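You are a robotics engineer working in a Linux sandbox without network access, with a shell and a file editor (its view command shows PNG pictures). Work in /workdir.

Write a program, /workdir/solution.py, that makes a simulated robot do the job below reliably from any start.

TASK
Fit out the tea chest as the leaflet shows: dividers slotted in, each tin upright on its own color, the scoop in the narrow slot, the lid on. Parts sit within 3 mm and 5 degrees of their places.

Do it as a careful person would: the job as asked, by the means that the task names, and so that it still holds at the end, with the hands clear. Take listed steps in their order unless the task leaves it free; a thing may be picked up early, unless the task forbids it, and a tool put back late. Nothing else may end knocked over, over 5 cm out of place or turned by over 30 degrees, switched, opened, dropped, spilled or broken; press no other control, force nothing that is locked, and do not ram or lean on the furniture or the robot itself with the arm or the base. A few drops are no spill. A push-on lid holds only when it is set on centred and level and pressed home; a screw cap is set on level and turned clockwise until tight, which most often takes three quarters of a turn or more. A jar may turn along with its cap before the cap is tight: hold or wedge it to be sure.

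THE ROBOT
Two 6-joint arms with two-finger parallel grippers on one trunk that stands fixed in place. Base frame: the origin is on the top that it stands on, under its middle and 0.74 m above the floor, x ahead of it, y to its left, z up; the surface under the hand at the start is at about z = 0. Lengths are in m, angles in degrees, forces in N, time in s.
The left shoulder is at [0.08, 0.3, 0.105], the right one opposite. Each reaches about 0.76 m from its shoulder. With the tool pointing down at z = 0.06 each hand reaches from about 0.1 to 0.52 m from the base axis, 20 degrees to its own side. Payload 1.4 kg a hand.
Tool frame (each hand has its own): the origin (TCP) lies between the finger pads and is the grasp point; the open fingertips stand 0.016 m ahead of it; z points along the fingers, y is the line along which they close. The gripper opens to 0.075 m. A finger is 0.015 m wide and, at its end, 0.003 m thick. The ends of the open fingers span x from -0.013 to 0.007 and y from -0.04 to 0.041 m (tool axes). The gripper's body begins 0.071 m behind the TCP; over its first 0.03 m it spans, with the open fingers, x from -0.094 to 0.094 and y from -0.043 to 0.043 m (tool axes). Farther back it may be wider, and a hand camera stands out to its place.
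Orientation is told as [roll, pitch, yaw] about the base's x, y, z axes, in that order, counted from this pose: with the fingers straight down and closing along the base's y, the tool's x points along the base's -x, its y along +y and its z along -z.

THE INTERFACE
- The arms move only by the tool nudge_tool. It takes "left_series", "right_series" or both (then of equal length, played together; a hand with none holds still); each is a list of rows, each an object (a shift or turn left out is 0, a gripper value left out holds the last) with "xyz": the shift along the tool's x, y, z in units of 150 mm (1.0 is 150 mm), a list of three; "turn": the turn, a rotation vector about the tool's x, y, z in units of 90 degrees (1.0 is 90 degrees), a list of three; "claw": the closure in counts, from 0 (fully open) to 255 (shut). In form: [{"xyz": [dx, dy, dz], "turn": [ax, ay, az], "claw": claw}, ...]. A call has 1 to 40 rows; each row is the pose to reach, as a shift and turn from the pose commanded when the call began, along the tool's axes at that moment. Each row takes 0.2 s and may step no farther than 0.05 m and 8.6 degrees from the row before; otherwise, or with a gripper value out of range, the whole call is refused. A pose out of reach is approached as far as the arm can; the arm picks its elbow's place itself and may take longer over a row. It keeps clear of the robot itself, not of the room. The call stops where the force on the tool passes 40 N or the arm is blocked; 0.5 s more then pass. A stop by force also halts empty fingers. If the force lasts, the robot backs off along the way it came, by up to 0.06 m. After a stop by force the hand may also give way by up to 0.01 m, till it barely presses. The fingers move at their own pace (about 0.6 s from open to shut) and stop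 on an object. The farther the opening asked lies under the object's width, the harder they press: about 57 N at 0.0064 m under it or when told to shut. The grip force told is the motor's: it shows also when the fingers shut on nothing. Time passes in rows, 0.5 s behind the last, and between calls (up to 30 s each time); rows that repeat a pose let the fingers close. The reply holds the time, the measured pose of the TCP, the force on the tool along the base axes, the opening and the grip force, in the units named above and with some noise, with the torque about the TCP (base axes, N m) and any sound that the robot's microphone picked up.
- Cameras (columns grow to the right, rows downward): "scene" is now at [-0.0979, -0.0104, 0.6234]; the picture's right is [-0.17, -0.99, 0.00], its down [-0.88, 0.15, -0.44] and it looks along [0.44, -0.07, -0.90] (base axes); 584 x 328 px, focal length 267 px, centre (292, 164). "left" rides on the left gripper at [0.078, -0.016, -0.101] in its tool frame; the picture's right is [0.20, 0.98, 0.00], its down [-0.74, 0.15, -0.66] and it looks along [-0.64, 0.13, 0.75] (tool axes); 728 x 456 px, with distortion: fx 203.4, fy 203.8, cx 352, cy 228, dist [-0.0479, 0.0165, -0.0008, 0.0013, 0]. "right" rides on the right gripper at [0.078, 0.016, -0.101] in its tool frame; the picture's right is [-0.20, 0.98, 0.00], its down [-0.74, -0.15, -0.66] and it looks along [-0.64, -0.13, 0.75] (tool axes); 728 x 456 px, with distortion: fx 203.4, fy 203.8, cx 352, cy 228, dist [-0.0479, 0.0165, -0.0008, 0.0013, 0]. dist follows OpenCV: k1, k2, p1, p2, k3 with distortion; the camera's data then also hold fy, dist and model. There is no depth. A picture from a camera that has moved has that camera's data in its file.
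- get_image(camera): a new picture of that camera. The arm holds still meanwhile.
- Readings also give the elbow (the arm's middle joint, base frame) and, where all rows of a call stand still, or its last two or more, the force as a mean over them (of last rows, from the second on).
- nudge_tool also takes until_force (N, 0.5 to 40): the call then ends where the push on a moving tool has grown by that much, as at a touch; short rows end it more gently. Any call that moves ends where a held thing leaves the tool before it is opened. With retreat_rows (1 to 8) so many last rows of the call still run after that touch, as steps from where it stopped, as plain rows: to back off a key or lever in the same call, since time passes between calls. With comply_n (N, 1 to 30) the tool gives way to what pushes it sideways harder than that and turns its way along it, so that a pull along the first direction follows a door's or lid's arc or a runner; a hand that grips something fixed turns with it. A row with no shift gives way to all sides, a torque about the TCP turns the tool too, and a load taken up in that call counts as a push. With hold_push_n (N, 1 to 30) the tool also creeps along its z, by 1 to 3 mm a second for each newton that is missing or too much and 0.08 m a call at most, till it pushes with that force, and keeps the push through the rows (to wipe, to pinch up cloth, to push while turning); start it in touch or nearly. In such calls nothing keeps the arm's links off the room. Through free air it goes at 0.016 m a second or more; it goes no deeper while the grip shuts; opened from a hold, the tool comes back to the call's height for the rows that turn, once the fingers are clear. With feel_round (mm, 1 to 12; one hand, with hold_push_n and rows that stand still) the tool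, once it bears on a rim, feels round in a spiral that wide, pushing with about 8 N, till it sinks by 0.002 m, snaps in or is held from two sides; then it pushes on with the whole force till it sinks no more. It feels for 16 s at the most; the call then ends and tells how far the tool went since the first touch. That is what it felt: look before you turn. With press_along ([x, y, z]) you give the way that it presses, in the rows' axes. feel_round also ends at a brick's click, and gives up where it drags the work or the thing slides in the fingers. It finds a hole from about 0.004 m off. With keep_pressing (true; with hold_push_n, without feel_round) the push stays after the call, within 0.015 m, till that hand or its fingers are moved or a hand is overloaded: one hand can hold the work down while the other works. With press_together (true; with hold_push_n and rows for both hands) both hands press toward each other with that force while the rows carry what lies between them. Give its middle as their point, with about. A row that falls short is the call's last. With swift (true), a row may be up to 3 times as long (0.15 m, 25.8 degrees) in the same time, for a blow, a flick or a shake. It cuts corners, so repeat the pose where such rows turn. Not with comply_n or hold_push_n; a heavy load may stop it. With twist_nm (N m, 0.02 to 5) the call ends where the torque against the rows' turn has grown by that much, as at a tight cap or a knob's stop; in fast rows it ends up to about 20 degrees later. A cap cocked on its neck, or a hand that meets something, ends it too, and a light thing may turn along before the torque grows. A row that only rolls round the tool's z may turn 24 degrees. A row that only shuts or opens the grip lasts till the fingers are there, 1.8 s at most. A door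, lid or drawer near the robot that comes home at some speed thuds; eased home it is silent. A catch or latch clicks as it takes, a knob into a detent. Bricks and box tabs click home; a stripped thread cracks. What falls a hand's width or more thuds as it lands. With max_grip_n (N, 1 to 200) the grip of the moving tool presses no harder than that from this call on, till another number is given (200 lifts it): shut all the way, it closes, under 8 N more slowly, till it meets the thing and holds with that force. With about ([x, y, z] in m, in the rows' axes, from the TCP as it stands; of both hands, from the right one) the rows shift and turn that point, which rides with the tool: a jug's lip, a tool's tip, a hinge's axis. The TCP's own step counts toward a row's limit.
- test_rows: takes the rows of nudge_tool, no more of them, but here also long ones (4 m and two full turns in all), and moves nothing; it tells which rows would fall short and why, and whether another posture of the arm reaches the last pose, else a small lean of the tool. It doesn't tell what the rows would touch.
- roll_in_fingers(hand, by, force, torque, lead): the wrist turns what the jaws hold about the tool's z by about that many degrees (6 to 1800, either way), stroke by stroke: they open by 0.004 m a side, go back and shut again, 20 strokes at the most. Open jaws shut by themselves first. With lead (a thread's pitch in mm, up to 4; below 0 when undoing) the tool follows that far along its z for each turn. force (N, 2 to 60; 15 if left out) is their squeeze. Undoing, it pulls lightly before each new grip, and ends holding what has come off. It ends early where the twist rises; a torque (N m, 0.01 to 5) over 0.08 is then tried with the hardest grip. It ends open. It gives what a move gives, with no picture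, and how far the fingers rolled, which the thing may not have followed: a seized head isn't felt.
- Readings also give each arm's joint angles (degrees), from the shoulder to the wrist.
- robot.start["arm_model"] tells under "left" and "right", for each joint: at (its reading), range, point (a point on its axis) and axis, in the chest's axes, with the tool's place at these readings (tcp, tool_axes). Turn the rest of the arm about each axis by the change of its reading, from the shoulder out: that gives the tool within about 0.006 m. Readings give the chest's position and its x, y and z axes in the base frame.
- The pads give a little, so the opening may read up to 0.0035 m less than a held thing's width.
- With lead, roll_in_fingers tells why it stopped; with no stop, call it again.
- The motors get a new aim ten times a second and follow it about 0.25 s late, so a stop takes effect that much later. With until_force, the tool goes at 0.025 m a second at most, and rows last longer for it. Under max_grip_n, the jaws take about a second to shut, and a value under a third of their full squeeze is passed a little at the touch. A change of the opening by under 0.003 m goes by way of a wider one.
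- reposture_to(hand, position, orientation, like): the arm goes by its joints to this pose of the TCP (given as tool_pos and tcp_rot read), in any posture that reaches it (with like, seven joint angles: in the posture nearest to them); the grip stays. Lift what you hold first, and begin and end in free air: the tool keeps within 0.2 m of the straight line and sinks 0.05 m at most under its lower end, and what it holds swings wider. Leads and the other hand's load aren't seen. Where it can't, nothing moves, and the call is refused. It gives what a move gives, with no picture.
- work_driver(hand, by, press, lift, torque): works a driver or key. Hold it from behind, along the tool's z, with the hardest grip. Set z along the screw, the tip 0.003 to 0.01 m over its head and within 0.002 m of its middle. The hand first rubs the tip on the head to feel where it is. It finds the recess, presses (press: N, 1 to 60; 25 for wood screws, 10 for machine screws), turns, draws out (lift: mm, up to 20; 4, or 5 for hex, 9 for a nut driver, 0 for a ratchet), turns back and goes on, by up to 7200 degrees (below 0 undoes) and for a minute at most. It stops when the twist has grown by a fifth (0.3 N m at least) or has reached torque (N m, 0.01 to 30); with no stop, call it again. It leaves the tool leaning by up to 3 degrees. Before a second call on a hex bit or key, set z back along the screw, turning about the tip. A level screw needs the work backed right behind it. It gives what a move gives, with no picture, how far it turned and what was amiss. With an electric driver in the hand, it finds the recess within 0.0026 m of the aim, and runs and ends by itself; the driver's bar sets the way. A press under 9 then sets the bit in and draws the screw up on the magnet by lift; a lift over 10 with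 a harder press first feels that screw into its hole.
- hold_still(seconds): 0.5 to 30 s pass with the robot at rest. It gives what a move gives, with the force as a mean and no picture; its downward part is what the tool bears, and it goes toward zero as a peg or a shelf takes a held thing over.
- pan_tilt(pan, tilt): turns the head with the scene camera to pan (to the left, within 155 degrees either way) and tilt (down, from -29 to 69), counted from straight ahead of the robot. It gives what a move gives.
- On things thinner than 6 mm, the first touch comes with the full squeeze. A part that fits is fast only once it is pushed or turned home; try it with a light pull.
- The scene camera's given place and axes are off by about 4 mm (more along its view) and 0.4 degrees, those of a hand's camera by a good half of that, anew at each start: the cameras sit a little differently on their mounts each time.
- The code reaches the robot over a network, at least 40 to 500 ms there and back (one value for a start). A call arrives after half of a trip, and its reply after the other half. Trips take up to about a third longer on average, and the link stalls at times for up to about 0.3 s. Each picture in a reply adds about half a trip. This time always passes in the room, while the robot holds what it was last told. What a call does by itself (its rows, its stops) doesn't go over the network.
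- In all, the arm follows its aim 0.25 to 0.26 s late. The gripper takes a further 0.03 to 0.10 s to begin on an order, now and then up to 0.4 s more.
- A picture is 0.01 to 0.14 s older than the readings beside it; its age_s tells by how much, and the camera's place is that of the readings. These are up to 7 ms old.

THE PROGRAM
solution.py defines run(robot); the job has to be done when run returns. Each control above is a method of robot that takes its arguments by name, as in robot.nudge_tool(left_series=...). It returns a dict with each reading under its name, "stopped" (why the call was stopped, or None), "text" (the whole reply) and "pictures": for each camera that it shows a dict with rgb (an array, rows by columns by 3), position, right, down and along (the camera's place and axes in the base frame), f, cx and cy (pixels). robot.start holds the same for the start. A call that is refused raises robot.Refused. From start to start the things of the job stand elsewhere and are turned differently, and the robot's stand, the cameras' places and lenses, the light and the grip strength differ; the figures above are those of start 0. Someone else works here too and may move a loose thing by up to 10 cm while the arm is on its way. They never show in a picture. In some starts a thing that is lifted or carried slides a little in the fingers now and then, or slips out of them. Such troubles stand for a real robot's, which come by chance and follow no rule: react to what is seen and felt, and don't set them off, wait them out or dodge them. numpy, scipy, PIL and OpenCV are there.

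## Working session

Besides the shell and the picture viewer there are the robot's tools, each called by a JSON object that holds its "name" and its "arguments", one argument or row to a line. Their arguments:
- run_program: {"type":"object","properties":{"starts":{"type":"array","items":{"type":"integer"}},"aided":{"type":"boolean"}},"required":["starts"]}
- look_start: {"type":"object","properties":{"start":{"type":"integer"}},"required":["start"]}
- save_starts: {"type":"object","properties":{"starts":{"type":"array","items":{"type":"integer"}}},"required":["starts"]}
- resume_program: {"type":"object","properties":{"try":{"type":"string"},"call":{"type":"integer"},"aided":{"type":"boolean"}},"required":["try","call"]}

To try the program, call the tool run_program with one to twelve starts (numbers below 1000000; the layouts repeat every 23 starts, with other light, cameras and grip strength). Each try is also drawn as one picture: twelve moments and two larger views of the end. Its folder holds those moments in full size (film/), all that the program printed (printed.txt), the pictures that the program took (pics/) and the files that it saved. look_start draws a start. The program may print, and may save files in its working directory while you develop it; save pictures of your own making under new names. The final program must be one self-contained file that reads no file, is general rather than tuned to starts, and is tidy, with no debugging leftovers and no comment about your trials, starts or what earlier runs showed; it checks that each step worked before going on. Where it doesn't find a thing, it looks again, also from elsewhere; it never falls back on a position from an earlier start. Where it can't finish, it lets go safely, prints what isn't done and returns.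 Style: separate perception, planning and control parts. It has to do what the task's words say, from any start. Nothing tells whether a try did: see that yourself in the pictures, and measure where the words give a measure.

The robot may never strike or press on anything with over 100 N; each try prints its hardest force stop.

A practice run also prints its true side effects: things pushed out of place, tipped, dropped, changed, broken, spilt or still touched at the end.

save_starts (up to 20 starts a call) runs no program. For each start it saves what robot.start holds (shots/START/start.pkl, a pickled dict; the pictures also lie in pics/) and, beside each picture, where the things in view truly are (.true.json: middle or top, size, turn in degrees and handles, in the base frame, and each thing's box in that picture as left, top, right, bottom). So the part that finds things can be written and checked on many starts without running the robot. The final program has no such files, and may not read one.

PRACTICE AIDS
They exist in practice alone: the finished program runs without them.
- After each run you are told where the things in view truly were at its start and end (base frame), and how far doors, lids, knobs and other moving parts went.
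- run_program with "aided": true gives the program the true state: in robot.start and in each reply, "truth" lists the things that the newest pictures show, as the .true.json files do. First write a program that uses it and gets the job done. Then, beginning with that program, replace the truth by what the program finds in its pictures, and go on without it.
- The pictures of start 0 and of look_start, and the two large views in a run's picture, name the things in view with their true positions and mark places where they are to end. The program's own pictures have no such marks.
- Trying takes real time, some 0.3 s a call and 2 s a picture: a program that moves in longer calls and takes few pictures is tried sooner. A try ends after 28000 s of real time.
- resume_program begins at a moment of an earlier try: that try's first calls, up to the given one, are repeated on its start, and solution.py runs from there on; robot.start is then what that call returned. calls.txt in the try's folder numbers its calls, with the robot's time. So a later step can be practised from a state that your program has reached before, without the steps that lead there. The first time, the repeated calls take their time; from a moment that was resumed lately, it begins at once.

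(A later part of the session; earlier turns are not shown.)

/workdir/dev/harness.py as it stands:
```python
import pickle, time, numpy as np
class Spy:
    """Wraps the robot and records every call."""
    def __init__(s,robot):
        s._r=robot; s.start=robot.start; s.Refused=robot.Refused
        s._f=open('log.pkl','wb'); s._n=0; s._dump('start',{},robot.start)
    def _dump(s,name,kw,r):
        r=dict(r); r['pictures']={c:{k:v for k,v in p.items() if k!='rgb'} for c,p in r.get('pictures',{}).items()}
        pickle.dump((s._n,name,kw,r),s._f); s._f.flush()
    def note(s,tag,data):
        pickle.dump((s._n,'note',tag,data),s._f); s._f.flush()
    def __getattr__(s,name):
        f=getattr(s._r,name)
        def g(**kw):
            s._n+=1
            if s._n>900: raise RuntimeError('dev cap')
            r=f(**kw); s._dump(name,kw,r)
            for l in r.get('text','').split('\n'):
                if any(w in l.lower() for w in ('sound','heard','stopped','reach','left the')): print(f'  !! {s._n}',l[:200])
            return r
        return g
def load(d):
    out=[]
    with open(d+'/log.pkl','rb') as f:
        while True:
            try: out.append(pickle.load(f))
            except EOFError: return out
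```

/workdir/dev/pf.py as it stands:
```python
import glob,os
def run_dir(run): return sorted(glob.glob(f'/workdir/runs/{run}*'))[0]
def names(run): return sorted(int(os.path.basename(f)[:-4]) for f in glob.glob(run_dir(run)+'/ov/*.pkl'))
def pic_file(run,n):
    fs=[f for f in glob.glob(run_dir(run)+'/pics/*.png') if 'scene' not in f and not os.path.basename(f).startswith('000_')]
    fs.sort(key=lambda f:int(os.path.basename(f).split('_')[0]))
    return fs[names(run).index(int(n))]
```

{"name": "run_program", "arguments": {
  "starts": [412,413,414,415,416,417,418,419,420,421,422,423]
}}

```text
start 412: the program ran to its end; ended at 682 s after 308 calls; force stops 0; side effects: none; picture: runs/060_start412/film.png
truly, at the start (base frame, m): tea chest middle [0.223, 0.115, 0.023], turned -144.0 degrees; long divider middle [0.289, -0.158, 0.027], turned -86.0 degrees; short divider middle [0.253, -0.161, 0.027], turned -86.0 degrees; short divider middle [0.217, -0.164, 0.027], turned -86.0 degrees; red tea tin middle [0.333, 0.489, 0.03], turned -109.0 degrees; green tea tin middle [0.359, 0.327, 0.03], turned -158.0 degrees; blue tea tin middle [0.223, 0.338, 0.03], turned 135.0 degrees; yellow tea tin middle [0.463, 0.316, 0.03], turned -127.0 degrees; purple tea tin middle [0.418, 0.417, 0.03], turned -91.0 degrees; black tea tin middle [0.433, 0.08, 0.03], turned 172.0 degrees; tea chest lid middle [0.467, -0.223, 0.032], turned -14.0 degrees; candelabra arm middle [0.349, -0.516, 0.051], turned 0.0 degrees; divider rest middle [0.253, -0.161, 0.01], turned -86.0 degrees; leaflet middle [0.619, 0.12, 0.133], turned -90.0 degrees; candelabra arm middle [0.349, -0.563, 0.051], turned 0.0 degrees; candelabra arm middle [0.349, -0.61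, 0.051], turned 0.0 degrees
truly, at the end (base frame, m): tea chest middle [0.224, 0.117, 0.023], turned -143.0 degrees; long divider middle [0.237, 0.099, 0.027], turned -143.0 degrees; short divider middle [0.26, 0.116, 0.027], turned 126.0 degrees; short divider middle [0.214, 0.082, 0.027], turned -53.0 degrees; red tea tin middle [0.299, 0.11, 0.038], turned 31.0 degrees; green tea tin middle [0.253, 0.076, 0.038], turned 103.0 degrees; blue tea tin middle [0.208, 0.041, 0.038], turned 51.0 degrees; yellow tea tin middle [0.266, 0.157, 0.038], turned -180.0 degrees; purple tea tin middle [0.22, 0.123, 0.038], turned -24.0 degrees; black tea tin middle [0.173, 0.089, 0.038], turned 178.0 degrees; tea scoop middle [0.19, 0.164, 0.017], turned -143.0 degrees; tea chest lid middle [0.224, 0.118, 0.07], turned 37.0 degrees

start 413: the program ran to its end; ended at 709 s after 315 calls; force stops 0; side effects: none; picture: runs/060_start413/film.png
truly, at the start (base frame, m): tea chest middle [0.35, -0.281, 0.023], turned 7.0 degrees; long divider middle [0.165, -0.489, 0.027], turned -66.0 degrees; short divider middle [0.132, -0.503, 0.027], turned -66.0 degrees; short divider middle [0.099, -0.518, 0.027], turned -66.0 degrees; red tea tin middle [0.16, -0.289, 0.03], turned 76.0 degrees; green tea tin middle [0.513, -0.005, 0.03], turned -128.0 degrees; blue tea tin middle [0.419, -0.023, 0.03], turned 84.0 degrees; yellow tea tin middle [0.23, -0.096, 0.03], turned 1.0 degrees; purple tea tin middle [0.132, -0.133, 0.03], turned -23.0 degrees; black tea tin middle [0.406, -0.129, 0.03], turned 147.0 degrees; tea scoop middle [0.253, 0.039, 0.009], turned 2.0 degrees; tea chest lid middle [0.416, -0.528, 0.032], turned -90.0 degrees; large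 tier middle [0.42, 0.22, 0.017], turned -90.0 degrees; medium tier middle [0.44, 0.385, 0.017], turned -90.0 degrees; crown middle [0.275, 0.315, 0.011], turned -90.0 degrees; small tier middle [0.255, 0.21, 0.017], turned -90.0 degrees
truly, at the end (base frame, m): tea chest middle [0.351, -0.279, 0.023], turned 7.0 degrees; long divider middle [0.348, -0.257, 0.027], turned 7.0 degrees; short divider middle [0.32, -0.261, 0.027], turned 97.0 degrees; red tea tin middle [0.288, -0.236, 0.038], turned 66.0 degrees; green tea tin middle [0.343, -0.229, 0.038], turned -150.0 degrees; yellow tea tin middle [0.296, -0.292, 0.038], turned -157.0 degrees; purple tea tin middle [0.351, -0.284, 0.038], turned -120.0 degrees; black tea tin middle [0.407, -0.278, 0.038], turned 80.0 degrees; tea scoop middle [0.358, -0.337, 0.017], turned 8.0 degrees; tea chest lid middle [0.35, -0.279, 0.07], turned 7.0 degrees; divider rest middle [0.132, -0.503, 0.01], turned -66.0 degrees

start 414: the program ran to its end; ended at 820 s after 335 calls; force stops 0; side effects: none; picture: runs/060_start414/film.png
truly, at the start (base frame, m): tea chest middle [0.235, -0.176, 0.023], turned 91.0 degrees; long divider middle [0.226, -0.417, 0.027], turned -87.0 degrees; short divider middle [0.19, -0.419, 0.027], turned -87.0 degrees; short divider middle [0.154, -0.421, 0.027], turned -87.0 degrees; red tea tin middle [0.317, -0.002, 0.03], turned -50.0 degrees; green tea tin middle [0.071, 0.092, 0.03], turned -37.0 degrees; blue tea tin middle [0.302, 0.17, 0.03], turned -17.0 degrees; yellow tea tin middle [0.427, 0.166, 0.03], turned 22.0 degrees; purple tea tin middle [0.067, -0.091, 0.03], turned 161.0 degrees; black tea tin middle [0.403, -0.082, 0.03], turned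 121.0 degrees; tea scoop middle [0.215, 0.107, 0.009], turned 108.0 degrees; tea chest lid middle [0.37, -0.385, 0.032], turned -90.0 degrees; large tier middle [0.37, 0.37, 0.017], turned -90.0 degrees; small tier middle [0.205, 0.36, 0.017], turned -90.0 degrees; leaflet middle [0.569, -0.13, 0.133], turned -90.0 degrees; medium tier middle [0.39, 0.535, 0.017], turned -90.0 degrees
truly, at the end (base frame, m): tea chest middle [0.235, -0.175, 0.023], turned 91.0 degrees; long divider middle [0.213, -0.175, 0.027], turned 91.0 degrees; short divider middle [0.213, -0.204, 0.027], turned 1.0 degrees; short divider middle [0.213, -0.147, 0.027], turned 1.0 degrees; red tea tin middle [0.185, -0.232, 0.038], turned -125.0 degrees; green tea tin middle [0.185, -0.173, 0.038], turned 38.0 degrees; blue tea tin middle [0.184, -0.119, 0.038], turned -33.0 degrees; yellow tea tin middle [0.241, -0.232, 0.038], turned -82.0 degrees; purple tea tin middle [0.242, -0.175, 0.038], turned 56.0 degrees; black tea tin middle [0.241, -0.118, 0.038], turned 106.0 degrees; tea scoop middle [0.294, -0.175, 0.017], turned 90.0 degrees; tea chest lid middle [0.235, -0.176, 0.07], turned -89.0 degrees

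start 415: the program ran to its end; ended at 240 s after 97 calls; force stops 0; side effects: none; picture: runs/060_start415/film.png
truly, at the start (base frame, m): tea chest middle [0.378, 0.193, 0.023], turned -163.0 degrees; long divider middle [0.2, -0.03, 0.027], turned -83.0 degrees; short divider middle [0.164, -0.035, 0.027], turned -83.0 degrees; short divider middle [0.128, -0.039, 0.027], turned -83.0 degrees; red tea tin middle [0.193, 0.261, 0.03], turned -175.0 degrees; green tea tin middle [0.379, 0.578, 0.03], turned 77.0 degrees; blue tea tin middle [0.342, 0.44, 0.03], turned -100.0 degrees; yellow tea tin middle [0.599, 0.603, 0.03], turned -95.0 degrees; purple tea tin middle [0.218, 0.432, 0.03], turned -173.0 degrees; black tea tin middle [0.439, 0.371, 0.03], turned 112.0 degrees; tea scoop middle [0.134, 0.517, 0.009], turned 4.0 degrees; tea chest lid middle [0.491, -0.091, 0.032], turned -90.0 degrees; candelabra arm middle [0.349, -0.416, 0.051], turned 0.0 degrees; candelabra arm middle [0.349, -0.463, 0.051], turned 0.0 degrees; small tier middle [0.255, 0.71, 0.017], turned -90.0 degrees; candelabra arm middle [0.349, -0.51, 0.051], turned 0.0 degrees
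truly, at the end (base frame, m): tea chest middle [0.38, 0.195, 0.023], turned -162.0 degrees; long divider middle [0.386, 0.174, 0.027], turned 18.0 degrees; short divider middle [0.168, -0.035, 0.027], turned -82.0 degrees; short divider middle [0.132, -0.04, 0.027], turned -82.0 degrees; red tea tin middle [0.193, 0.261, 0.03], turned -175.0 degrees; green tea tin middle [0.379, 0.578, 0.03], turned 77.0 degrees; blue tea tin middle [0.342, 0.44, 0.03], turned -100.0 degrees; yellow tea tin middle [0.599, 0.603, 0.03], turned -95.0 degrees; purple tea tin middle [0.218, 0.432, 0.03], turned -173.0 degrees; black tea tin middle [0.439, 0.371, 0.03], turned 112.0 degrees; tea scoop middle [0.134, 0.517, 0.009], turned 4.0 degrees; tea chest lid middle [0.491, -0.091, 0.032], turned -90.0 degrees
Stopped, as the fingers missed the first short divider.
Not in place: first short divider, second short divider, blue tin, green tin, red tin, black tin, purple tin, yellow tin, scoop, lid.

start 416: the program ran to its end; ended at 726 s after 301 calls; force stops 0; side effects: none; picture: runs/060_start416/film.png
truly, at the start (base frame, m): tea chest middle [0.301, -0.272, 0.023], turned 6.0 degrees; long divider middle [0.221, -0.479, 0.027], turned -102.0 degrees; short divider middle [0.186, -0.471, 0.027], turned -102.0 degrees; short divider middle [0.151, -0.464, 0.027], turned -102.0 degrees; red tea tin middle [0.078, -0.075, 0.03], turned 157.0 degrees; green tea tin middle [0.313, -0.038, 0.03], turned -91.0 degrees; blue tea tin middle [0.522, 0.077, 0.03], turned 152.0 degrees; yellow tea tin middle [0.454, -0.053, 0.03], turned 106.0 degrees; purple tea tin middle [0.202, 0.062, 0.03], turned -4.0 degrees; black tea tin middle [0.131, -0.162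, 0.03], turned -162.0 degrees; tea scoop middle [0.27, -0.116, 0.009], turned -166.0 degrees; tea chest lid middle [0.407, -0.564, 0.032], turned -84.0 degrees; large tier middle [0.42, 0.22, 0.017], turned -90.0 degrees; medium tier middle [0.44, 0.385, 0.017], turned -90.0 degrees; crown middle [0.275, 0.315, 0.011], turned -90.0 degrees; small tier middle [0.255, 0.21, 0.017], turned -90.0 degrees
truly, at the end (base frame, m): tea chest middle [0.301, -0.27, 0.023], turned 6.0 degrees; long divider middle [0.299, -0.248, 0.027], turned 6.0 degrees; short divider middle [0.271, -0.251, 0.027], turned 95.0 degrees; short divider middle [0.327, -0.246, 0.027], turned 96.0 degrees; green tea tin middle [0.297, -0.219, 0.038], turned -85.0 degrees; blue tea tin middle [0.352, -0.213, 0.038], turned 36.0 degrees; yellow tea tin middle [0.244, -0.282, 0.038], turned 36.0 degrees; purple tea tin middle [0.302, -0.277, 0.038], turned -179.0 degrees; black tea tin middle [0.357, -0.271, 0.038], turned 53.0 degrees; tea scoop middle [0.307, -0.327, 0.017], turned 6.0 degrees; tea chest lid middle [0.3, -0.271, 0.07], turned 6.0 degrees

start 417: the program ran to its end; ended at 665 s after 292 calls; force stops 0; side effects: none; picture: runs/060_start417/film.png
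truly, at the start (base frame, m): tea chest middle [0.232, -0.177, 0.023], turned 107.0 degrees; long divider middle [0.225, -0.432, 0.027], turned -124.0 degrees; short divider middle [0.195, -0.412, 0.027], turned -124.0 degrees; short divider middle [0.165, -0.391, 0.027], turned -124.0 degrees; red tea tin middle [0.424, -0.193, 0.03], turned 46.0 degrees; green tea tin middle [0.439, -0.111, 0.03], turned -178.0 degrees; blue tea tin middle [0.267, 0.0, 0.03], turned 43.0 degrees; yellow tea tin middle [0.418, 0.175, 0.03], turned 69.0 degrees; purple tea tin middle [0.372, 0.091, 0.03], turned 124.0 degrees; black tea tin middle [0.189, -0.019, 0.03], turned 175.0 degrees; tea scoop middle [0.092, 0.088, 0.009], turned 2.0 degrees; tea chest lid middle [0.439, -0.53, 0.032], turned -151.0 degrees; large tier middle [0.42, 0.32, 0.017], turned -90.0 degrees; small tier middle [0.255, 0.31, 0.017], turned -90.0 degrees; divider rest middle [0.195, -0.412, 0.01], turned -124.0 degrees; crown middle [0.275, 0.415, 0.011], turned -90.0 degrees
truly, at the end (base frame, m): tea chest middle [0.233, -0.176, 0.023], turned 107.0 degrees; long divider middle [0.212, -0.183, 0.027], turned 107.0 degrees; short divider middle [0.22, -0.21, 0.027], turned -163.0 degrees; short divider middle [0.204, -0.155, 0.027], turned 17.0 degrees; red tea tin middle [0.201, -0.245, 0.038], turned 18.0 degrees; green tea tin middle [0.184, -0.191, 0.038], turned 124.0 degrees; blue tea tin middle [0.168, -0.137, 0.038], turned 150.0 degrees; yellow tea tin middle [0.257, -0.229, 0.038], turned -50.0 degrees; purple tea tin middle [0.239, -0.175, 0.038], turned 140.0 degrees; black tea tin middle [0.222, -0.12, 0.038], turned 162.0 degrees; tea chest lid middle [0.234, -0.177, 0.07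], turned -73.0 degrees

start 418: the program ran to its end; ended at 704 s after 332 calls; force stops 0; side effects: none; picture: runs/060_start418/film.png
truly, at the start (base frame, m): tea chest middle [0.333, 0.134, 0.023], turned -67.0 degrees; long divider middle [0.228, -0.149, 0.027], turned -62.0 degrees; short divider middle [0.196, -0.166, 0.027], turned -62.0 degrees; short divider middle [0.165, -0.183, 0.027], turned -62.0 degrees; red tea tin middle [0.415, 0.348, 0.03], turned -58.0 degrees; green tea tin middle [0.609, 0.429, 0.03], turned 130.0 degrees; blue tea tin middle [0.068, 0.098, 0.03], turned -91.0 degrees; yellow tea tin middle [0.187, 0.435, 0.03], turned -153.0 degrees; purple tea tin middle [0.15, 0.165, 0.03], turned -46.0 degrees; black tea tin middle [0.372, -0.079, 0.03], turned -105.0 degrees; tea scoop middle [0.298, 0.385, 0.009], turned -49.0 degrees; tea chest lid middle [0.416, -0.255, 0.032], turned -86.0 degrees; candelabra arm middle [0.349, -0.516, 0.051], turned 0.0 degrees; leaflet middle [0.612, 0.126, 0.133], turned -88.0 degrees; divider rest middle [0.196, -0.166, 0.01], turned -62.0 degrees; candelabra arm middle [0.349, -0.563, 0.051], turned 0.0 degrees
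truly, at the end (base frame, m): tea chest middle [0.337, 0.135, 0.023], turned -67.0 degrees; tea chest lid middle [0.336, 0.136, 0.07], turned -67.0 degrees

start 419: the program ran to its end; ended at 1591 s after 562 calls; force stops 0; side effects: none; picture: runs/060_start419/film.png
truly, at the start (base frame, m): tea chest middle [0.275, 0.008, 0.023], turned 172.0 degrees; long divider middle [0.246, -0.233, 0.027], turned -98.0 degrees; short divider middle [0.21, -0.228, 0.027], turned -98.0 degrees; short divider middle [0.175, -0.223, 0.027], turned -98.0 degrees; red tea tin middle [0.404, 0.284, 0.03], turned 77.0 degrees; green tea tin middle [0.496, 0.354, 0.03], turned 1.0 degrees; blue tea tin middle [0.437, -0.026, 0.03], turned 153.0 degrees; yellow tea tin middle [0.527, 0.282, 0.03], turned -6.0 degrees; purple tea tin middle [0.356, 0.181, 0.03], turned -25.0 degrees; black tea tin middle [0.158, 0.183, 0.03], turned 100.0 degrees; tea scoop middle [0.25, 0.207, 0.009], turned -71.0 degrees; tea chest lid middle [0.406, -0.251, 0.032], turned -89.0 degrees; divider rest middle [0.21, -0.228, 0.01], turned -98.0 degrees; large tier middle [0.42, 0.52, 0.017], turned -90.0 degrees; small tier middle [0.255, 0.51, 0.017], turned -90.0 degrees; candelabra arm middle [0.349, -0.616, 0.051], turned 0.0 degrees
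truly, at the end (base frame, m): tea chest middle [0.276, 0.01, 0.023], turned 173.0 degrees; long divider middle [0.273, -0.012, 0.027], turned 173.0 degrees; short divider middle [0.292, -0.144, 0.003], turned -91.0 degrees; short divider middle [0.302, -0.015, 0.027], turned -97.0 degrees; red tea tin middle [0.404, 0.284, 0.03], turned 77.0 degrees; green tea tin middle [0.496, 0.354, 0.03], turned 1.0 degrees; blue tea tin middle [0.437, -0.026, 0.03], turned 153.0 degrees; yellow tea tin middle [0.527, 0.282, 0.03], turned -6.0 degrees; purple tea tin middle [0.356, 0.181, 0.03], turned -25.0 degrees; black tea tin middle [0.158, 0.183, 0.03], turned 100.0 degrees; tea scoop middle [0.25, 0.207, 0.009], turned -71.0 degrees; tea chest lid middle [0.406, -0.251, 0.032], turned -89.0 degrees
Stopped, as the second short divider is out of reach.
Not in place: second short divider, blue tin, green tin, red tin, black tin, purple tin, yellow tin, scoop, lid.

start 420: the program ran to its end; ended at 750 s after 326 calls; force stops 0; side effects: none; picture: runs/060_start420/film.png
truly, at the start (base frame, m): tea chest middle [0.296, -0.174, 0.023], turned -100.0 degrees; long divider middle [0.284, -0.458, 0.027], turned -54.0 degrees; short divider middle [0.254, -0.479, 0.027], turned -54.0 degrees; short divider middle [0.225, -0.5, 0.027], turned -54.0 degrees; red tea tin middle [0.356, 0.025, 0.03], turned -106.0 degrees; green tea tin middle [0.513, 0.118, 0.03], turned -136.0 degrees; blue tea tin middle [0.103, -0.078, 0.03], turned 104.0 degrees; yellow tea tin middle [0.423, 0.124, 0.03], turned 57.0 degrees; purple tea tin middle [0.443, -0.041, 0.03], turned -94.0 degrees; black tea tin middle [0.256, 0.009, 0.03], turned -23.0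 degrees; tea scoop middle [0.073, 0.105, 0.009], turned 26.0 degrees; tea chest lid middle [0.485, -0.531, 0.032], turned -35.0 degrees; large tier middle [0.42, 0.32, 0.017], turned -90.0 degrees; small tier middle [0.255, 0.31, 0.017], turned -90.0 degrees; crown middle [0.275, 0.415, 0.011], turned -90.0 degrees; medium tier middle [0.44, 0.485, 0.017], turned -90.0 degrees
truly, at the end (base frame, m): tea chest middle [0.297, -0.172, 0.023], turned -100.0 degrees; long divider middle [0.318, -0.176, 0.027], turned 80.0 degrees; short divider middle [0.323, -0.148, 0.027], turned -10.0 degrees; red tea tin middle [0.356, -0.124, 0.038], turned 154.0 degrees; green tea tin middle [0.347, -0.181, 0.038], turned 155.0 degrees; blue tea tin middle [0.336, -0.238, 0.038], turned 64.0 degrees; yellow tea tin middle [0.298, -0.113, 0.038], turned 32.0 degrees; purple tea tin middle [0.289, -0.171, 0.038], turned 91.0 degrees; tea scoop middle [0.238, -0.163, 0.017], turned -100.0 degrees; tea chest lid middle [0.296, -0.172, 0.07], turned 80.0 degrees

start 421: the program ran to its end; ended at 649 s after 286 calls; force stops 0; side effects: none; picture: runs/060_start421/film.png
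truly, at the start (base frame, m): tea chest middle [0.271, 0.125, 0.023], turned -88.0 degrees; long divider middle [0.197, -0.093, 0.027], turned -100.0 degrees; short divider middle [0.162, -0.086, 0.027], turned -100.0 degrees; short divider middle [0.126, -0.08, 0.027], turned -100.0 degrees; red tea tin middle [0.436, 0.175, 0.03], turned -142.0 degrees; green tea tin middle [0.386, 0.415, 0.03], turned 73.0 degrees; blue tea tin middle [0.424, 0.033, 0.03], turned 11.0 degrees; yellow tea tin middle [0.394, 0.288, 0.03], turned -10.0 degrees; purple tea tin middle [0.46, 0.469, 0.03], turned -21.0 degrees; black tea tin middle [0.31, 0.362, 0.03], turned -111.0 degrees; tea scoop middle [0.23, 0.382, 0.009], turned 91.0 degrees; tea chest lid middle [0.401, -0.165, 0.032], turned -90.0 degrees; candelabra arm middle [0.349, -0.516, 0.051], turned 0.0 degrees; leaflet middle [0.619, 0.12, 0.133], turned -90.0 degrees; candelabra arm middle [0.349, -0.563, 0.051], turned 0.0 degrees; candelabra arm middle [0.349, -0.61, 0.051], turned 0.0 degrees
truly, at the end (base frame, m): tea chest middle [0.272, 0.125, 0.023], turned -88.0 degrees; long divider middle [0.294, 0.126, 0.027], turned -88.0 degrees; short divider middle [0.292, 0.154, 0.027], turned 2.0 degrees; short divider middle [0.295, 0.097, 0.027], turned 2.0 degrees; red tea tin middle [0.319, 0.184, 0.038], turned -124.0 degrees; green tea tin middle [0.322, 0.128, 0.038], turned -15.0 degrees; blue tea tin middle [0.324, 0.071, 0.038], turned 74.0 degrees; yellow tea tin middle [0.262, 0.182, 0.038], turned 23.0 degrees; purple tea tin middle [0.265, 0.125, 0.038], turned 87.0 degrees; black tea tin middle [0.267, 0.069, 0.038], turned -139.0 degrees; tea scoop middle [0.213, 0.123, 0.017], turned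 -87.0 degrees; tea chest lid middle [0.271, 0.124, 0.07], turned -88.0 degrees

start 422: the program ran to its end; ended at 636 s after 299 calls; force stops 0; side effects: none; picture: runs/060_start422/film.png
truly, at the start (base frame, m): tea chest middle [0.261, -0.021, 0.023], turned 83.0 degrees; long divider middle [0.247, -0.229, 0.027], turned -94.0 degrees; short divider middle [0.211, -0.227, 0.027], turned -94.0 degrees; short divider middle [0.175, -0.224, 0.027], turned -94.0 degrees; red tea tin middle [0.424, 0.084, 0.03], turned -6.0 degrees; green tea tin middle [0.392, 0.223, 0.03], turned 75.0 degrees; blue tea tin middle [0.445, -0.11, 0.03], turned -131.0 degrees; yellow tea tin middle [0.207, 0.186, 0.03], turned 43.0 degrees; purple tea tin middle [0.477, 0.357, 0.03], turned 39.0 degrees; black tea tin middle [0.359, 0.387, 0.03], turned -110.0 degrees; tea scoop middle [0.208, 0.311, 0.009], turned 33.0 degrees; tea chest lid middle [0.435, -0.335, 0.032], turned 65.0 degrees; divider rest middle [0.211, -0.227, 0.01], turned -94.0 degrees; large tier middle [0.42, 0.52, 0.017], turned -90.0 degrees; small tier middle [0.255, 0.51, 0.017], turned -90.0 degrees; candelabra arm middle [0.349, -0.616, 0.051], turned 0.0 degrees
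truly, at the end (base frame, m): tea chest middle [0.263, -0.02, 0.023], turned 83.0 degrees; long divider middle [0.241, -0.018, 0.027], turned -97.0 degrees; short divider middle [0.238, -0.046, 0.027], turned 173.0 degrees; short divider middle [0.244, 0.011, 0.027], turned 173.0 degrees; red tea tin middle [0.206, -0.069, 0.038], turned -28.0 degrees; green tea tin middle [0.213, -0.013, 0.038], turned -50.0 degrees; blue tea tin middle [0.218, 0.041, 0.038], turned -93.0 degrees; yellow tea tin middle [0.263, -0.076, 0.038], turned 38.0 degrees; purple tea tin middle [0.269, -0.02, 0.038], turned -26.0 degrees; black tea tin middle [0.277, 0.035, 0.038], turned -71.0 degrees; tea scoop middle [0.322, -0.026, 0.017], turned 84.0 degrees; tea chest lid middle [0.263, -0.021, 0.07], turned 83.0 degrees

start 423: the program ran to its end; ended at 843 s after 357 calls; force stops 0; side effects: none; picture: runs/060_start423/film.png
truly, at the start (base frame, m): tea chest middle [0.254, 0.184, 0.023], turned 11.0 degrees; long divider middle [0.303, -0.063, 0.027], turned -118.0 degrees; short divider middle [0.271, -0.046, 0.027], turned -118.0 degrees; short divider middle [0.24, -0.028, 0.027], turned -118.0 degrees; red tea tin middle [0.185, 0.375, 0.03], turned -148.0 degrees; green tea tin middle [0.378, 0.426, 0.03], turned 89.0 degrees; blue tea tin middle [0.451, 0.54, 0.03], turned -3.0 degrees; yellow tea tin middle [0.271, 0.398, 0.03], turned -16.0 degrees; purple tea tin middle [0.221, 0.562, 0.03], turned 143.0 degrees; black tea tin middle [0.629, 0.542, 0.03], turned -104.0 degrees; tea scoop middle [0.103, 0.463, 0.009], turned -19.0 degrees; tea chest lid middle [0.463, -0.097, 0.032], turned -4.0 degrees; candelabra arm middle [0.349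, -0.416, 0.051], turned 0.0 degrees; candelabra arm middle [0.349, -0.463, 0.051], turned 0.0 degrees; small tier middle [0.255, 0.71, 0.017], turned -90.0 degrees; candelabra arm middle [0.349, -0.51, 0.051], turned 0.0 degrees
truly, at the end (base frame, m): tea chest middle [0.256, 0.183, 0.023], turned 10.0 degrees; long divider middle [0.252, 0.205, 0.027], turned 10.0 degrees; short divider middle [0.224, 0.2, 0.027], turned -80.0 degrees; short divider middle [0.28, 0.21, 0.027], turned -80.0 degrees; red tea tin middle [0.191, 0.223, 0.038], turned -72.0 degrees; green tea tin middle [0.247, 0.234, 0.038], turned 30.0 degrees; blue tea tin middle [0.303, 0.244, 0.038], turned -52.0 degrees; yellow tea tin middle [0.201, 0.167, 0.038], turned -144.0 degrees; purple tea tin middle [0.257, 0.176, 0.038], turned -42.0 degrees; black tea tin middle [0.313, 0.187, 0.038], turned 177.0 degrees; tea scoop middle [0.266, 0.126, 0.017], turned 10.0 degrees; tea chest lid middle [0.257, 0.184, 0.07], turned 10.0 degrees
```

View /workdir/runs/060_start415/film.png

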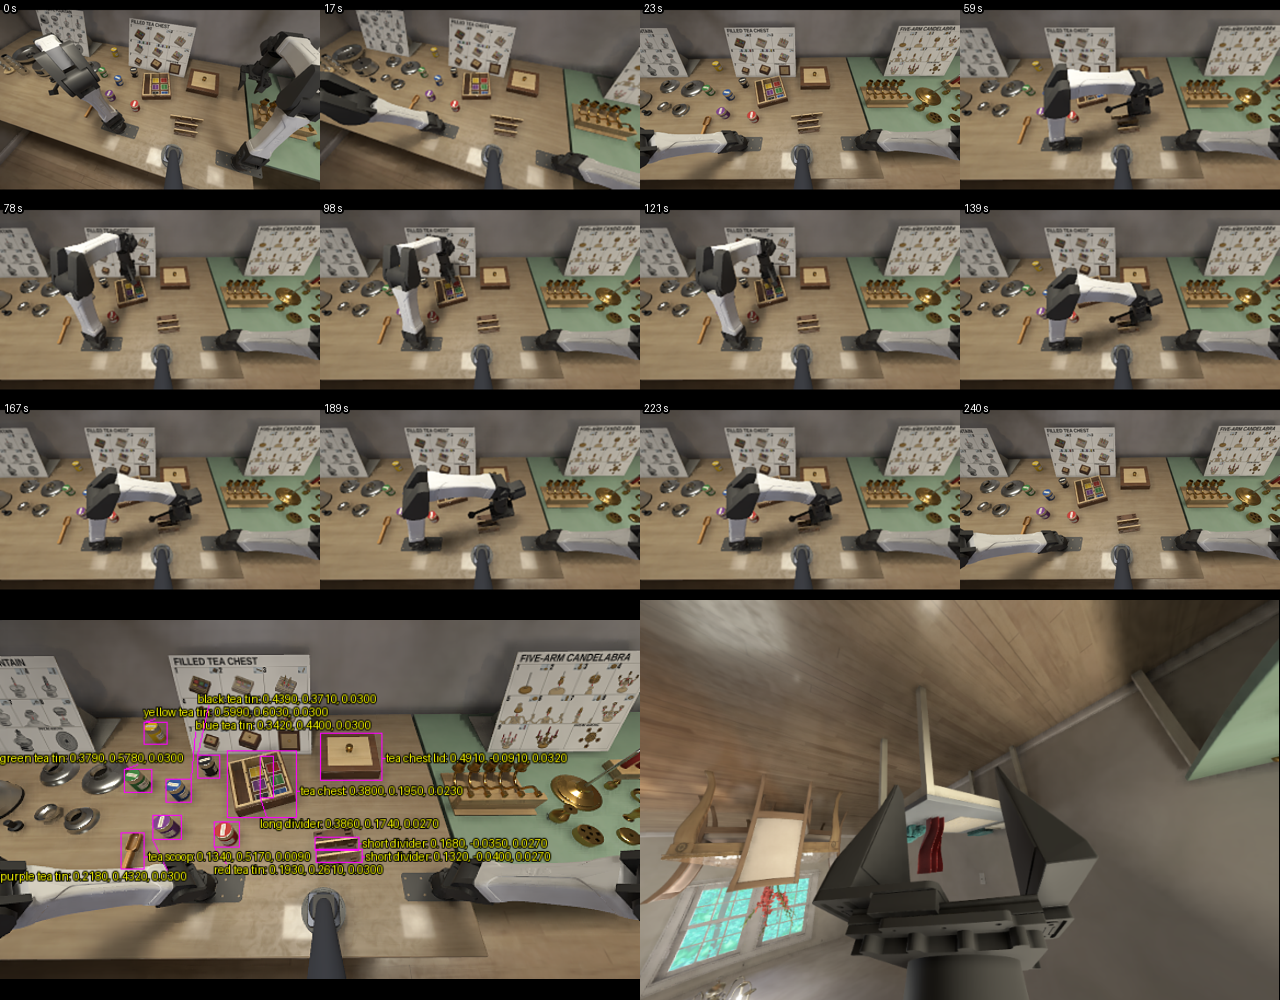

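```bash
cd /workdir; cut -c1-170 runs/060_start415/calls.txt | sed -n 20,75p; ls runs/060_start415/pics | tr '\n' ' '; grep -n "def replay" -A 40 dev/lib.py
```

```text
20 72.7 s nudge_tool
21 73.0 s get_image
22 78.4 s nudge_tool
23 78.7 s get_image
24 83.1 s nudge_tool
25 83.4 s get_image
26 86.0 s nudge_tool
27 86.2 s get_image
28 98.4 s nudge_tool
29 98.7 s get_image
30 107.7 s nudge_tool
31 108.0 s get_image
32 112.2 s nudge_tool
33 112.5 s get_image
34 114.5 s nudge_tool
35 114.8 s get_image
36 116.6 s nudge_tool
37 118.0 s nudge_tool
38 120.6 s nudge_tool
39 120.8 s get_image
40 131.4 s nudge_tool
41 131.6 s get_image
42 135.7 s nudge_tool
43 136.0 s get_image
44 138.0 s nudge_tool
45 139.4 s nudge_tool
46 140.6 s nudge_tool
47 143.9 s nudge_tool
48 146.6 s nudge_tool
49 146.8 s get_image
50 149.4 s nudge_tool
51 149.7 s get_image
52 151.9 s nudge_tool
53 153.2 s nudge_tool
54 154.4 s nudge_tool
55 157.8 s nudge_tool
56 160.4 s nudge_tool
57 160.7 s get_image
58 163.3 s nudge_tool
59 163.6 s get_image
60 165.8 s nudge_tool
61 167.2 s nudge_tool
62 168.8 s nudge_tool
63 172.2 s nudge_tool
64 174.9 s nudge_tool
65 175.1 s get_image
66 177.7 s nudge_tool
67 178.0 s get_image
68 180.2 s nudge_tool
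69 181.6 s nudge_tool
70 182.8 s nudge_tool
71 186.3 s nudge_tool
72 188.9 s nudge_tool
73 189.2 s get_image
74 191.8 s nudge_tool
75 192.1 s get_image
000_left.json 000_left.png 000_right.json 000_right.png 000_scene.json 000_scene.png 008_scene.json 008_scene.png 010_scene.json 010_scene.png 012_scene.json 012_scene.png 015_left.json 015_left.png 018_left.json 018_left.png 021_left.json 021_left.png 024_left.json 024_left.png 027_left.json 027_left.png 030_left.json 030_left.png 032_left.json 032_left.png 035_left.json 035_left.png 038_left.json 038_left.png 041_left.json 041_left.png 043_left.json 043_left.png 046_left.json 046_left.png 051_left.json 051_left.png 054_left.json 054_left.png 056_left.json 056_left.png 063_left.json 063_left.png 066_left.json 066_left.png 073_left.json 073_left.png 075_left.json 075_left.png 082_left.json 082_left.png 085_left.json 085_left.png 092_left.json 092_left.png 094_left.json 094_left.png 101_left.json 101_left.png 103_left.json 103_left.png 110_left.json 110_left.png 112_left.json 112_left.png 68:def replay(run,n):
69-    """eyes, arm, view as they were when hand picture n was taken"""
70-    d=run_dir(run)
71-    eyes,side,p=pickle.load(open(f'{d}/ov/{n:03d}.pkl','rb')); arm=eyes.arms[side]
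72-    p['rgb']=cv2.imread(pic_file(run,n))[:,:,::-1].copy()
73-    for a,b in zip(eyes.workplace.parts,Workplace().parts):
74-        for k,x in b.__dict__.items():
75-            if k not in('pose','contents','measured','refuted'): setattr(a,k,x)
76-    for a in eyes.arms.values():
77-        c=a.calibration
78-        for L in (c.nominal,c.linkage):
79-            for k,x in Linkage(a.side).__dict__.items(): L.__dict__.setdefault(k,x)
80-        if len(c.state)==9:
81-            k=[0,1,2,3,4,5,12,13,14]; st=np.zeros(15); st[k]=c.state; D=Calibration(a.side).doubt; D[np.ix_(k,k)]=c.doubt; c.state,c.doubt=st,D
82-    w=eyes.workplace
83-    for a in (w.chest,w.rest,*w.parts): a.__dict__.setdefault('measured',None)
84-    v=View(p); v.pic=p; v.cam=arm.name; v.name=f'{run}:{n}'; v.items=[]; v.pose=arm.tool@eyes.mounts[side]; v.block_hand(arm.tool,arm.width)
85-    return eyes,arm,v
```

```bash
cd /workdir; python3 - <<'EOF'
import cv2, numpy as np
d='runs/060_start415/pics/'
ims=[cv2.imread(d+f'{n:03d}_left.png')[40:400,120:620] for n in (21,54,56,66)]
ims=[cv2.resize(i,None,fx=1.4,fy=1.4) for i in ims]
cv2.imwrite('/tmp/m.png',np.vstack([np.hstack(ims[:2]),np.hstack(ims[2:])]))
EOF
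cat runs/060_start415/pics/056_left.json; ls runs/060_start415; ls runs/060_start419/pics | grep png | tr '\n' ' '; grep -n "def set_fingers" -A 22 src/4_control.py;  grep -n "def glide" -A 30 src/4_control.py; grep -n "def close_in" -A 25 src/4_control.py
```

```text
{"position": [0.147, 0.0416, 0.1435], "right": [0.9422, 0.3299, -0.058], "down": [0.2544, -0.5921, 0.7647], "along": [0.218, -0.7352, -0.6418], "f": 203.4, "cx": 352.0, "cy": 228.0, "fy": 203.8, "dist": [-0.0479, 0.0165, -0.0008, 0.0013, 0], "model": "radial", "age_s": 0.088}calls.txt
film
film.png
pics
printed.txt
solution.py
000_left.png 000_right.png 000_scene.png 008_scene.png 010_scene.png 012_scene.png 016_right.png 019_right.png 022_right.png 025_right.png 028_right.png 030_right.png 033_right.png 036_right.png 039_right.png 041_right.png 043_right.png 048_right.png 051_right.png 053_right.png 056_right.png 059_right.png 069_left.png 076_right.png 083_scene.png 085_scene.png 087_scene.png 089_left.png 092_left.png 094_left.png 096_left.png 101_scene.png 103_scene.png 105_scene.png 107_left.png 109_left.png 112_left.png 114_left.png 119_scene.png 121_scene.png 123_scene.png 125_left.png 127_left.png 130_left.png 132_left.png 137_right.png 139_right.png 141_right.png 144_right.png 148_left.png 151_left.png 153_left.png 155_left.png 160_right.png 162_right.png 164_right.png 167_right.png 171_scene.png 173_scene.png 175_scene.png 177_left.png 179_left.png 181_left.png 184_left.png 188_right.png 190_right.png 193_right.png 195_right.png 199_left.png 202_left.png 204_left.png 206_left.png 211_right.png 213_right.png 215_right.png 217_right.png 222_scene.png 224_scene.png 226_scene.png 228_left.png 230_left.png 232_left.png 234_left.png 239_right.png 241_right.png 243_right.png 245_right.png 250_left.png 252_left.png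 254_left.png 256_left.png 261_right.png 263_right.png 265_right.png 267_right.png 269_right.png 276_scene.png 278_scene.png 280_scene.png 282_left.png 284_left.png 286_left.png 288_left.png 293_right.png 295_right.png 297_right.png 299_right.png 303_left.png 305_left.png 308_left.png 310_left.png 314_right.png 316_right.png 318_right.png 320_right.png 325_scene.png 327_scene.png 329_scene.png 331_left.png 333_left.png 335_left.png 337_left.png 341_right.png 344_right.png 346_right.png 348_right.png 352_left.png 354_left.png 356_left.png 358_left.png 363_right.png 365_right.png 367_right.png 369_right.png 373_scene.png 375_scene.png 377_scene.png 379_left.png 381_left.png 383_left.png 385_left.png 389_right.png 391_right.png 393_right.png 396_right.png 400_left.png 402_left.png 404_left.png 406_left.png 410_right.png 412_right.png 415_right.png 417_right.png 422_left.png 427_right.png 434_scene.png 436_scene.png 438_scene.png 441_right.png 443_right.png 446_right.png 449_right.png 451_right.png 453_right.png 455_right.png 457_right.png 459_right.png 461_right.png 463_right.png 468_right.png 474_scene.png 476_scene.png 478_scene.png 480_scene.png 482_scene.png 484_scene.png 486_scene.png 488_scene.png 490_scene.png 492_left.png 494_left.png 496_left.png 498_left.png 502_scene.png 504_scene.png 506_scene.png 508_left.png 510_left.png 512_left.png 514_left.png 518_scene.png 520_scene.png 522_scene.png 524_left.png 526_left.png 528_left.png 530_left.png 534_right.png 536_right.png 538_right.png 540_right.png 544_left.png 547_left.png 549_left.png 551_left.png 555_right.png 557_right.png 559_right.png 561_right.png 565_scene.png 567_scene.png 569_scene.png 571_left.png 573_left.png 575_left.png 577_left.png 581_right.png 583_right.png 585_right.png 587_right.png 591_left.png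 593_left.png 596_left.png 598_left.png 602_right.png 604_right.png 606_right.png 608_right.png 122:    def set_fingers(self, opening):
123-        self.send([self.aim] * 2, opening)
124-
125-    def let_go(self, opening, rise):
126-        self.part = None
127-        self.set_fingers(opening)
128-        self.rise(rise)
129-
130-    def head(self, heading):
131-        """Shifts the lag of the joints that turn back, to help them over their friction."""
132-        self.lag = self.lag + (heading - self.heading) * self.FRICTION
133-        self.heading = heading
134-
135-    def follow(self, path, opening):
136-        """Goes along postures in free air, and closes in on the last."""
137-        self.lag = self.heading * self.FRICTION
138-        self.close_in(self.linkage.tool(path[-1]), path[1:-1], opening, 0.75)
139-
140-    def close_in(self, goal, lead=(), opening=None, learning=0.4):
141-        """Comes down to a pose with each joint from the same side as before, so that friction
142-        and play leave the same error each time, and that error is allowed for."""
143-        self.regain_aim()
144-        joints = self.linkage.posture(goal)
153:    def glide(self, *goals, stride=0.008, **options):
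154-        """Goes straight from pose to pose."""
155-        aims = []
156-        for start, goal in zip((self.intended, *goals), goals):
157-            line = np.array([blend(start, goal, share) for share in np.linspace(0, 1, 9)])
158-            joints = paced(self.linkage, self.linkage.postures(line), stride)
159-            for before, after in zip(joints, joints[1:]):
160-                self.head(np.where(np.abs(after - before) > 0.04 * DEG, np.sign(after - before), self.heading))
161-                aims.append(self.aim_for(after))
162-        self.send(aims + aims[-1:], **options)
163-
164-    def weave(self, goals, pushes, point):
165-        """Runs through poses that go to and fro, which frees the joints of their lag.  At each, a
166-        point of the tool also pushes with a force on whatever holds it back."""
167-        self.lag, self.heading = np.zeros(6), np.zeros(6)
168-        aims = []
169-        for joints, push in zip(self.linkage.postures(np.array(goals)), pushes):
170-            places = spread_over(self.linkage.tools(joints + 1e-4 * np.eye(7, 6)), point[None])[:, 0]
171-            aims.append(self.aim_for(joints) + (places[:6] - places[6]) @ push / 1e-4 / self.STIFFNESS)
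172-        self.send(aims)
173-
174-    def rise(self, height):
175-        """Goes straight up, as far as the wrist lets it."""
176-        self.glide(self.linkage.tool(self.linkage.raised(self.joints, height)))
177-
178-
179-class Fitting:
180-    """Steers the part in a hand into its seat, by that hand's camera.  Heights count from the seat."""
181-
182-    ATTEMPTS, HOVER = 5, 0.0012
183-    FIRST_STEP, SLACK = 0.008, 0.004      # how far it goes in at first, and by how much it may seem to fall short
140:    def close_in(self, goal, lead=(), opening=None, learning=0.4):
141-        """Comes down to a pose with each joint from the same side as before, so that friction
142-        and play leave the same error each time, and that error is allowed for."""
143-        self.regain_aim()
144-        joints = self.linkage.posture(goal)
145-        rise = self.linkage.raised(joints, 0.008) - joints
146-        self.head(np.where([0, 1, 1, 1, 0, 0] * rise > 0, -1, 1))
147-        aim, back = self.aim_for(joints), -self.heading * np.maximum(np.abs(rise), self.SLACK)
148-        rows = paced(self.linkage, [self.aim, *[self.aim_for(row) + back for row in lead], aim + back],
149-                     0.03 if self.part else 0.042)[1:]
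150-        self.send([*rows, *[aim + share * back for share in (1, 0.5, 0.2, 0, 0, 0)]], opening)
151-        self.lag = self.lag + learning * (self.aim - self.reading - self.lag)
152-
153-    def glide(self, *goals, stride=0.008, **options):
154-        """Goes straight from pose to pose."""
155-        aims = []
156-        for start, goal in zip((self.intended, *goals), goals):
157-            line = np.array([blend(start, goal, share) for share in np.linspace(0, 1, 9)])
158-            joints = paced(self.linkage, self.linkage.postures(line), stride)
159-            for before, after in zip(joints, joints[1:]):
160-                self.head(np.where(np.abs(after - before) > 0.04 * DEG, np.sign(after - before), self.heading))
161-                aims.append(self.aim_for(after))
162-        self.send(aims + aims[-1:], **options)
163-
164-    def weave(self, goals, pushes, point):
165-        """Runs through poses that go to and fro, which frees the joints of their lag.  At each, a
```

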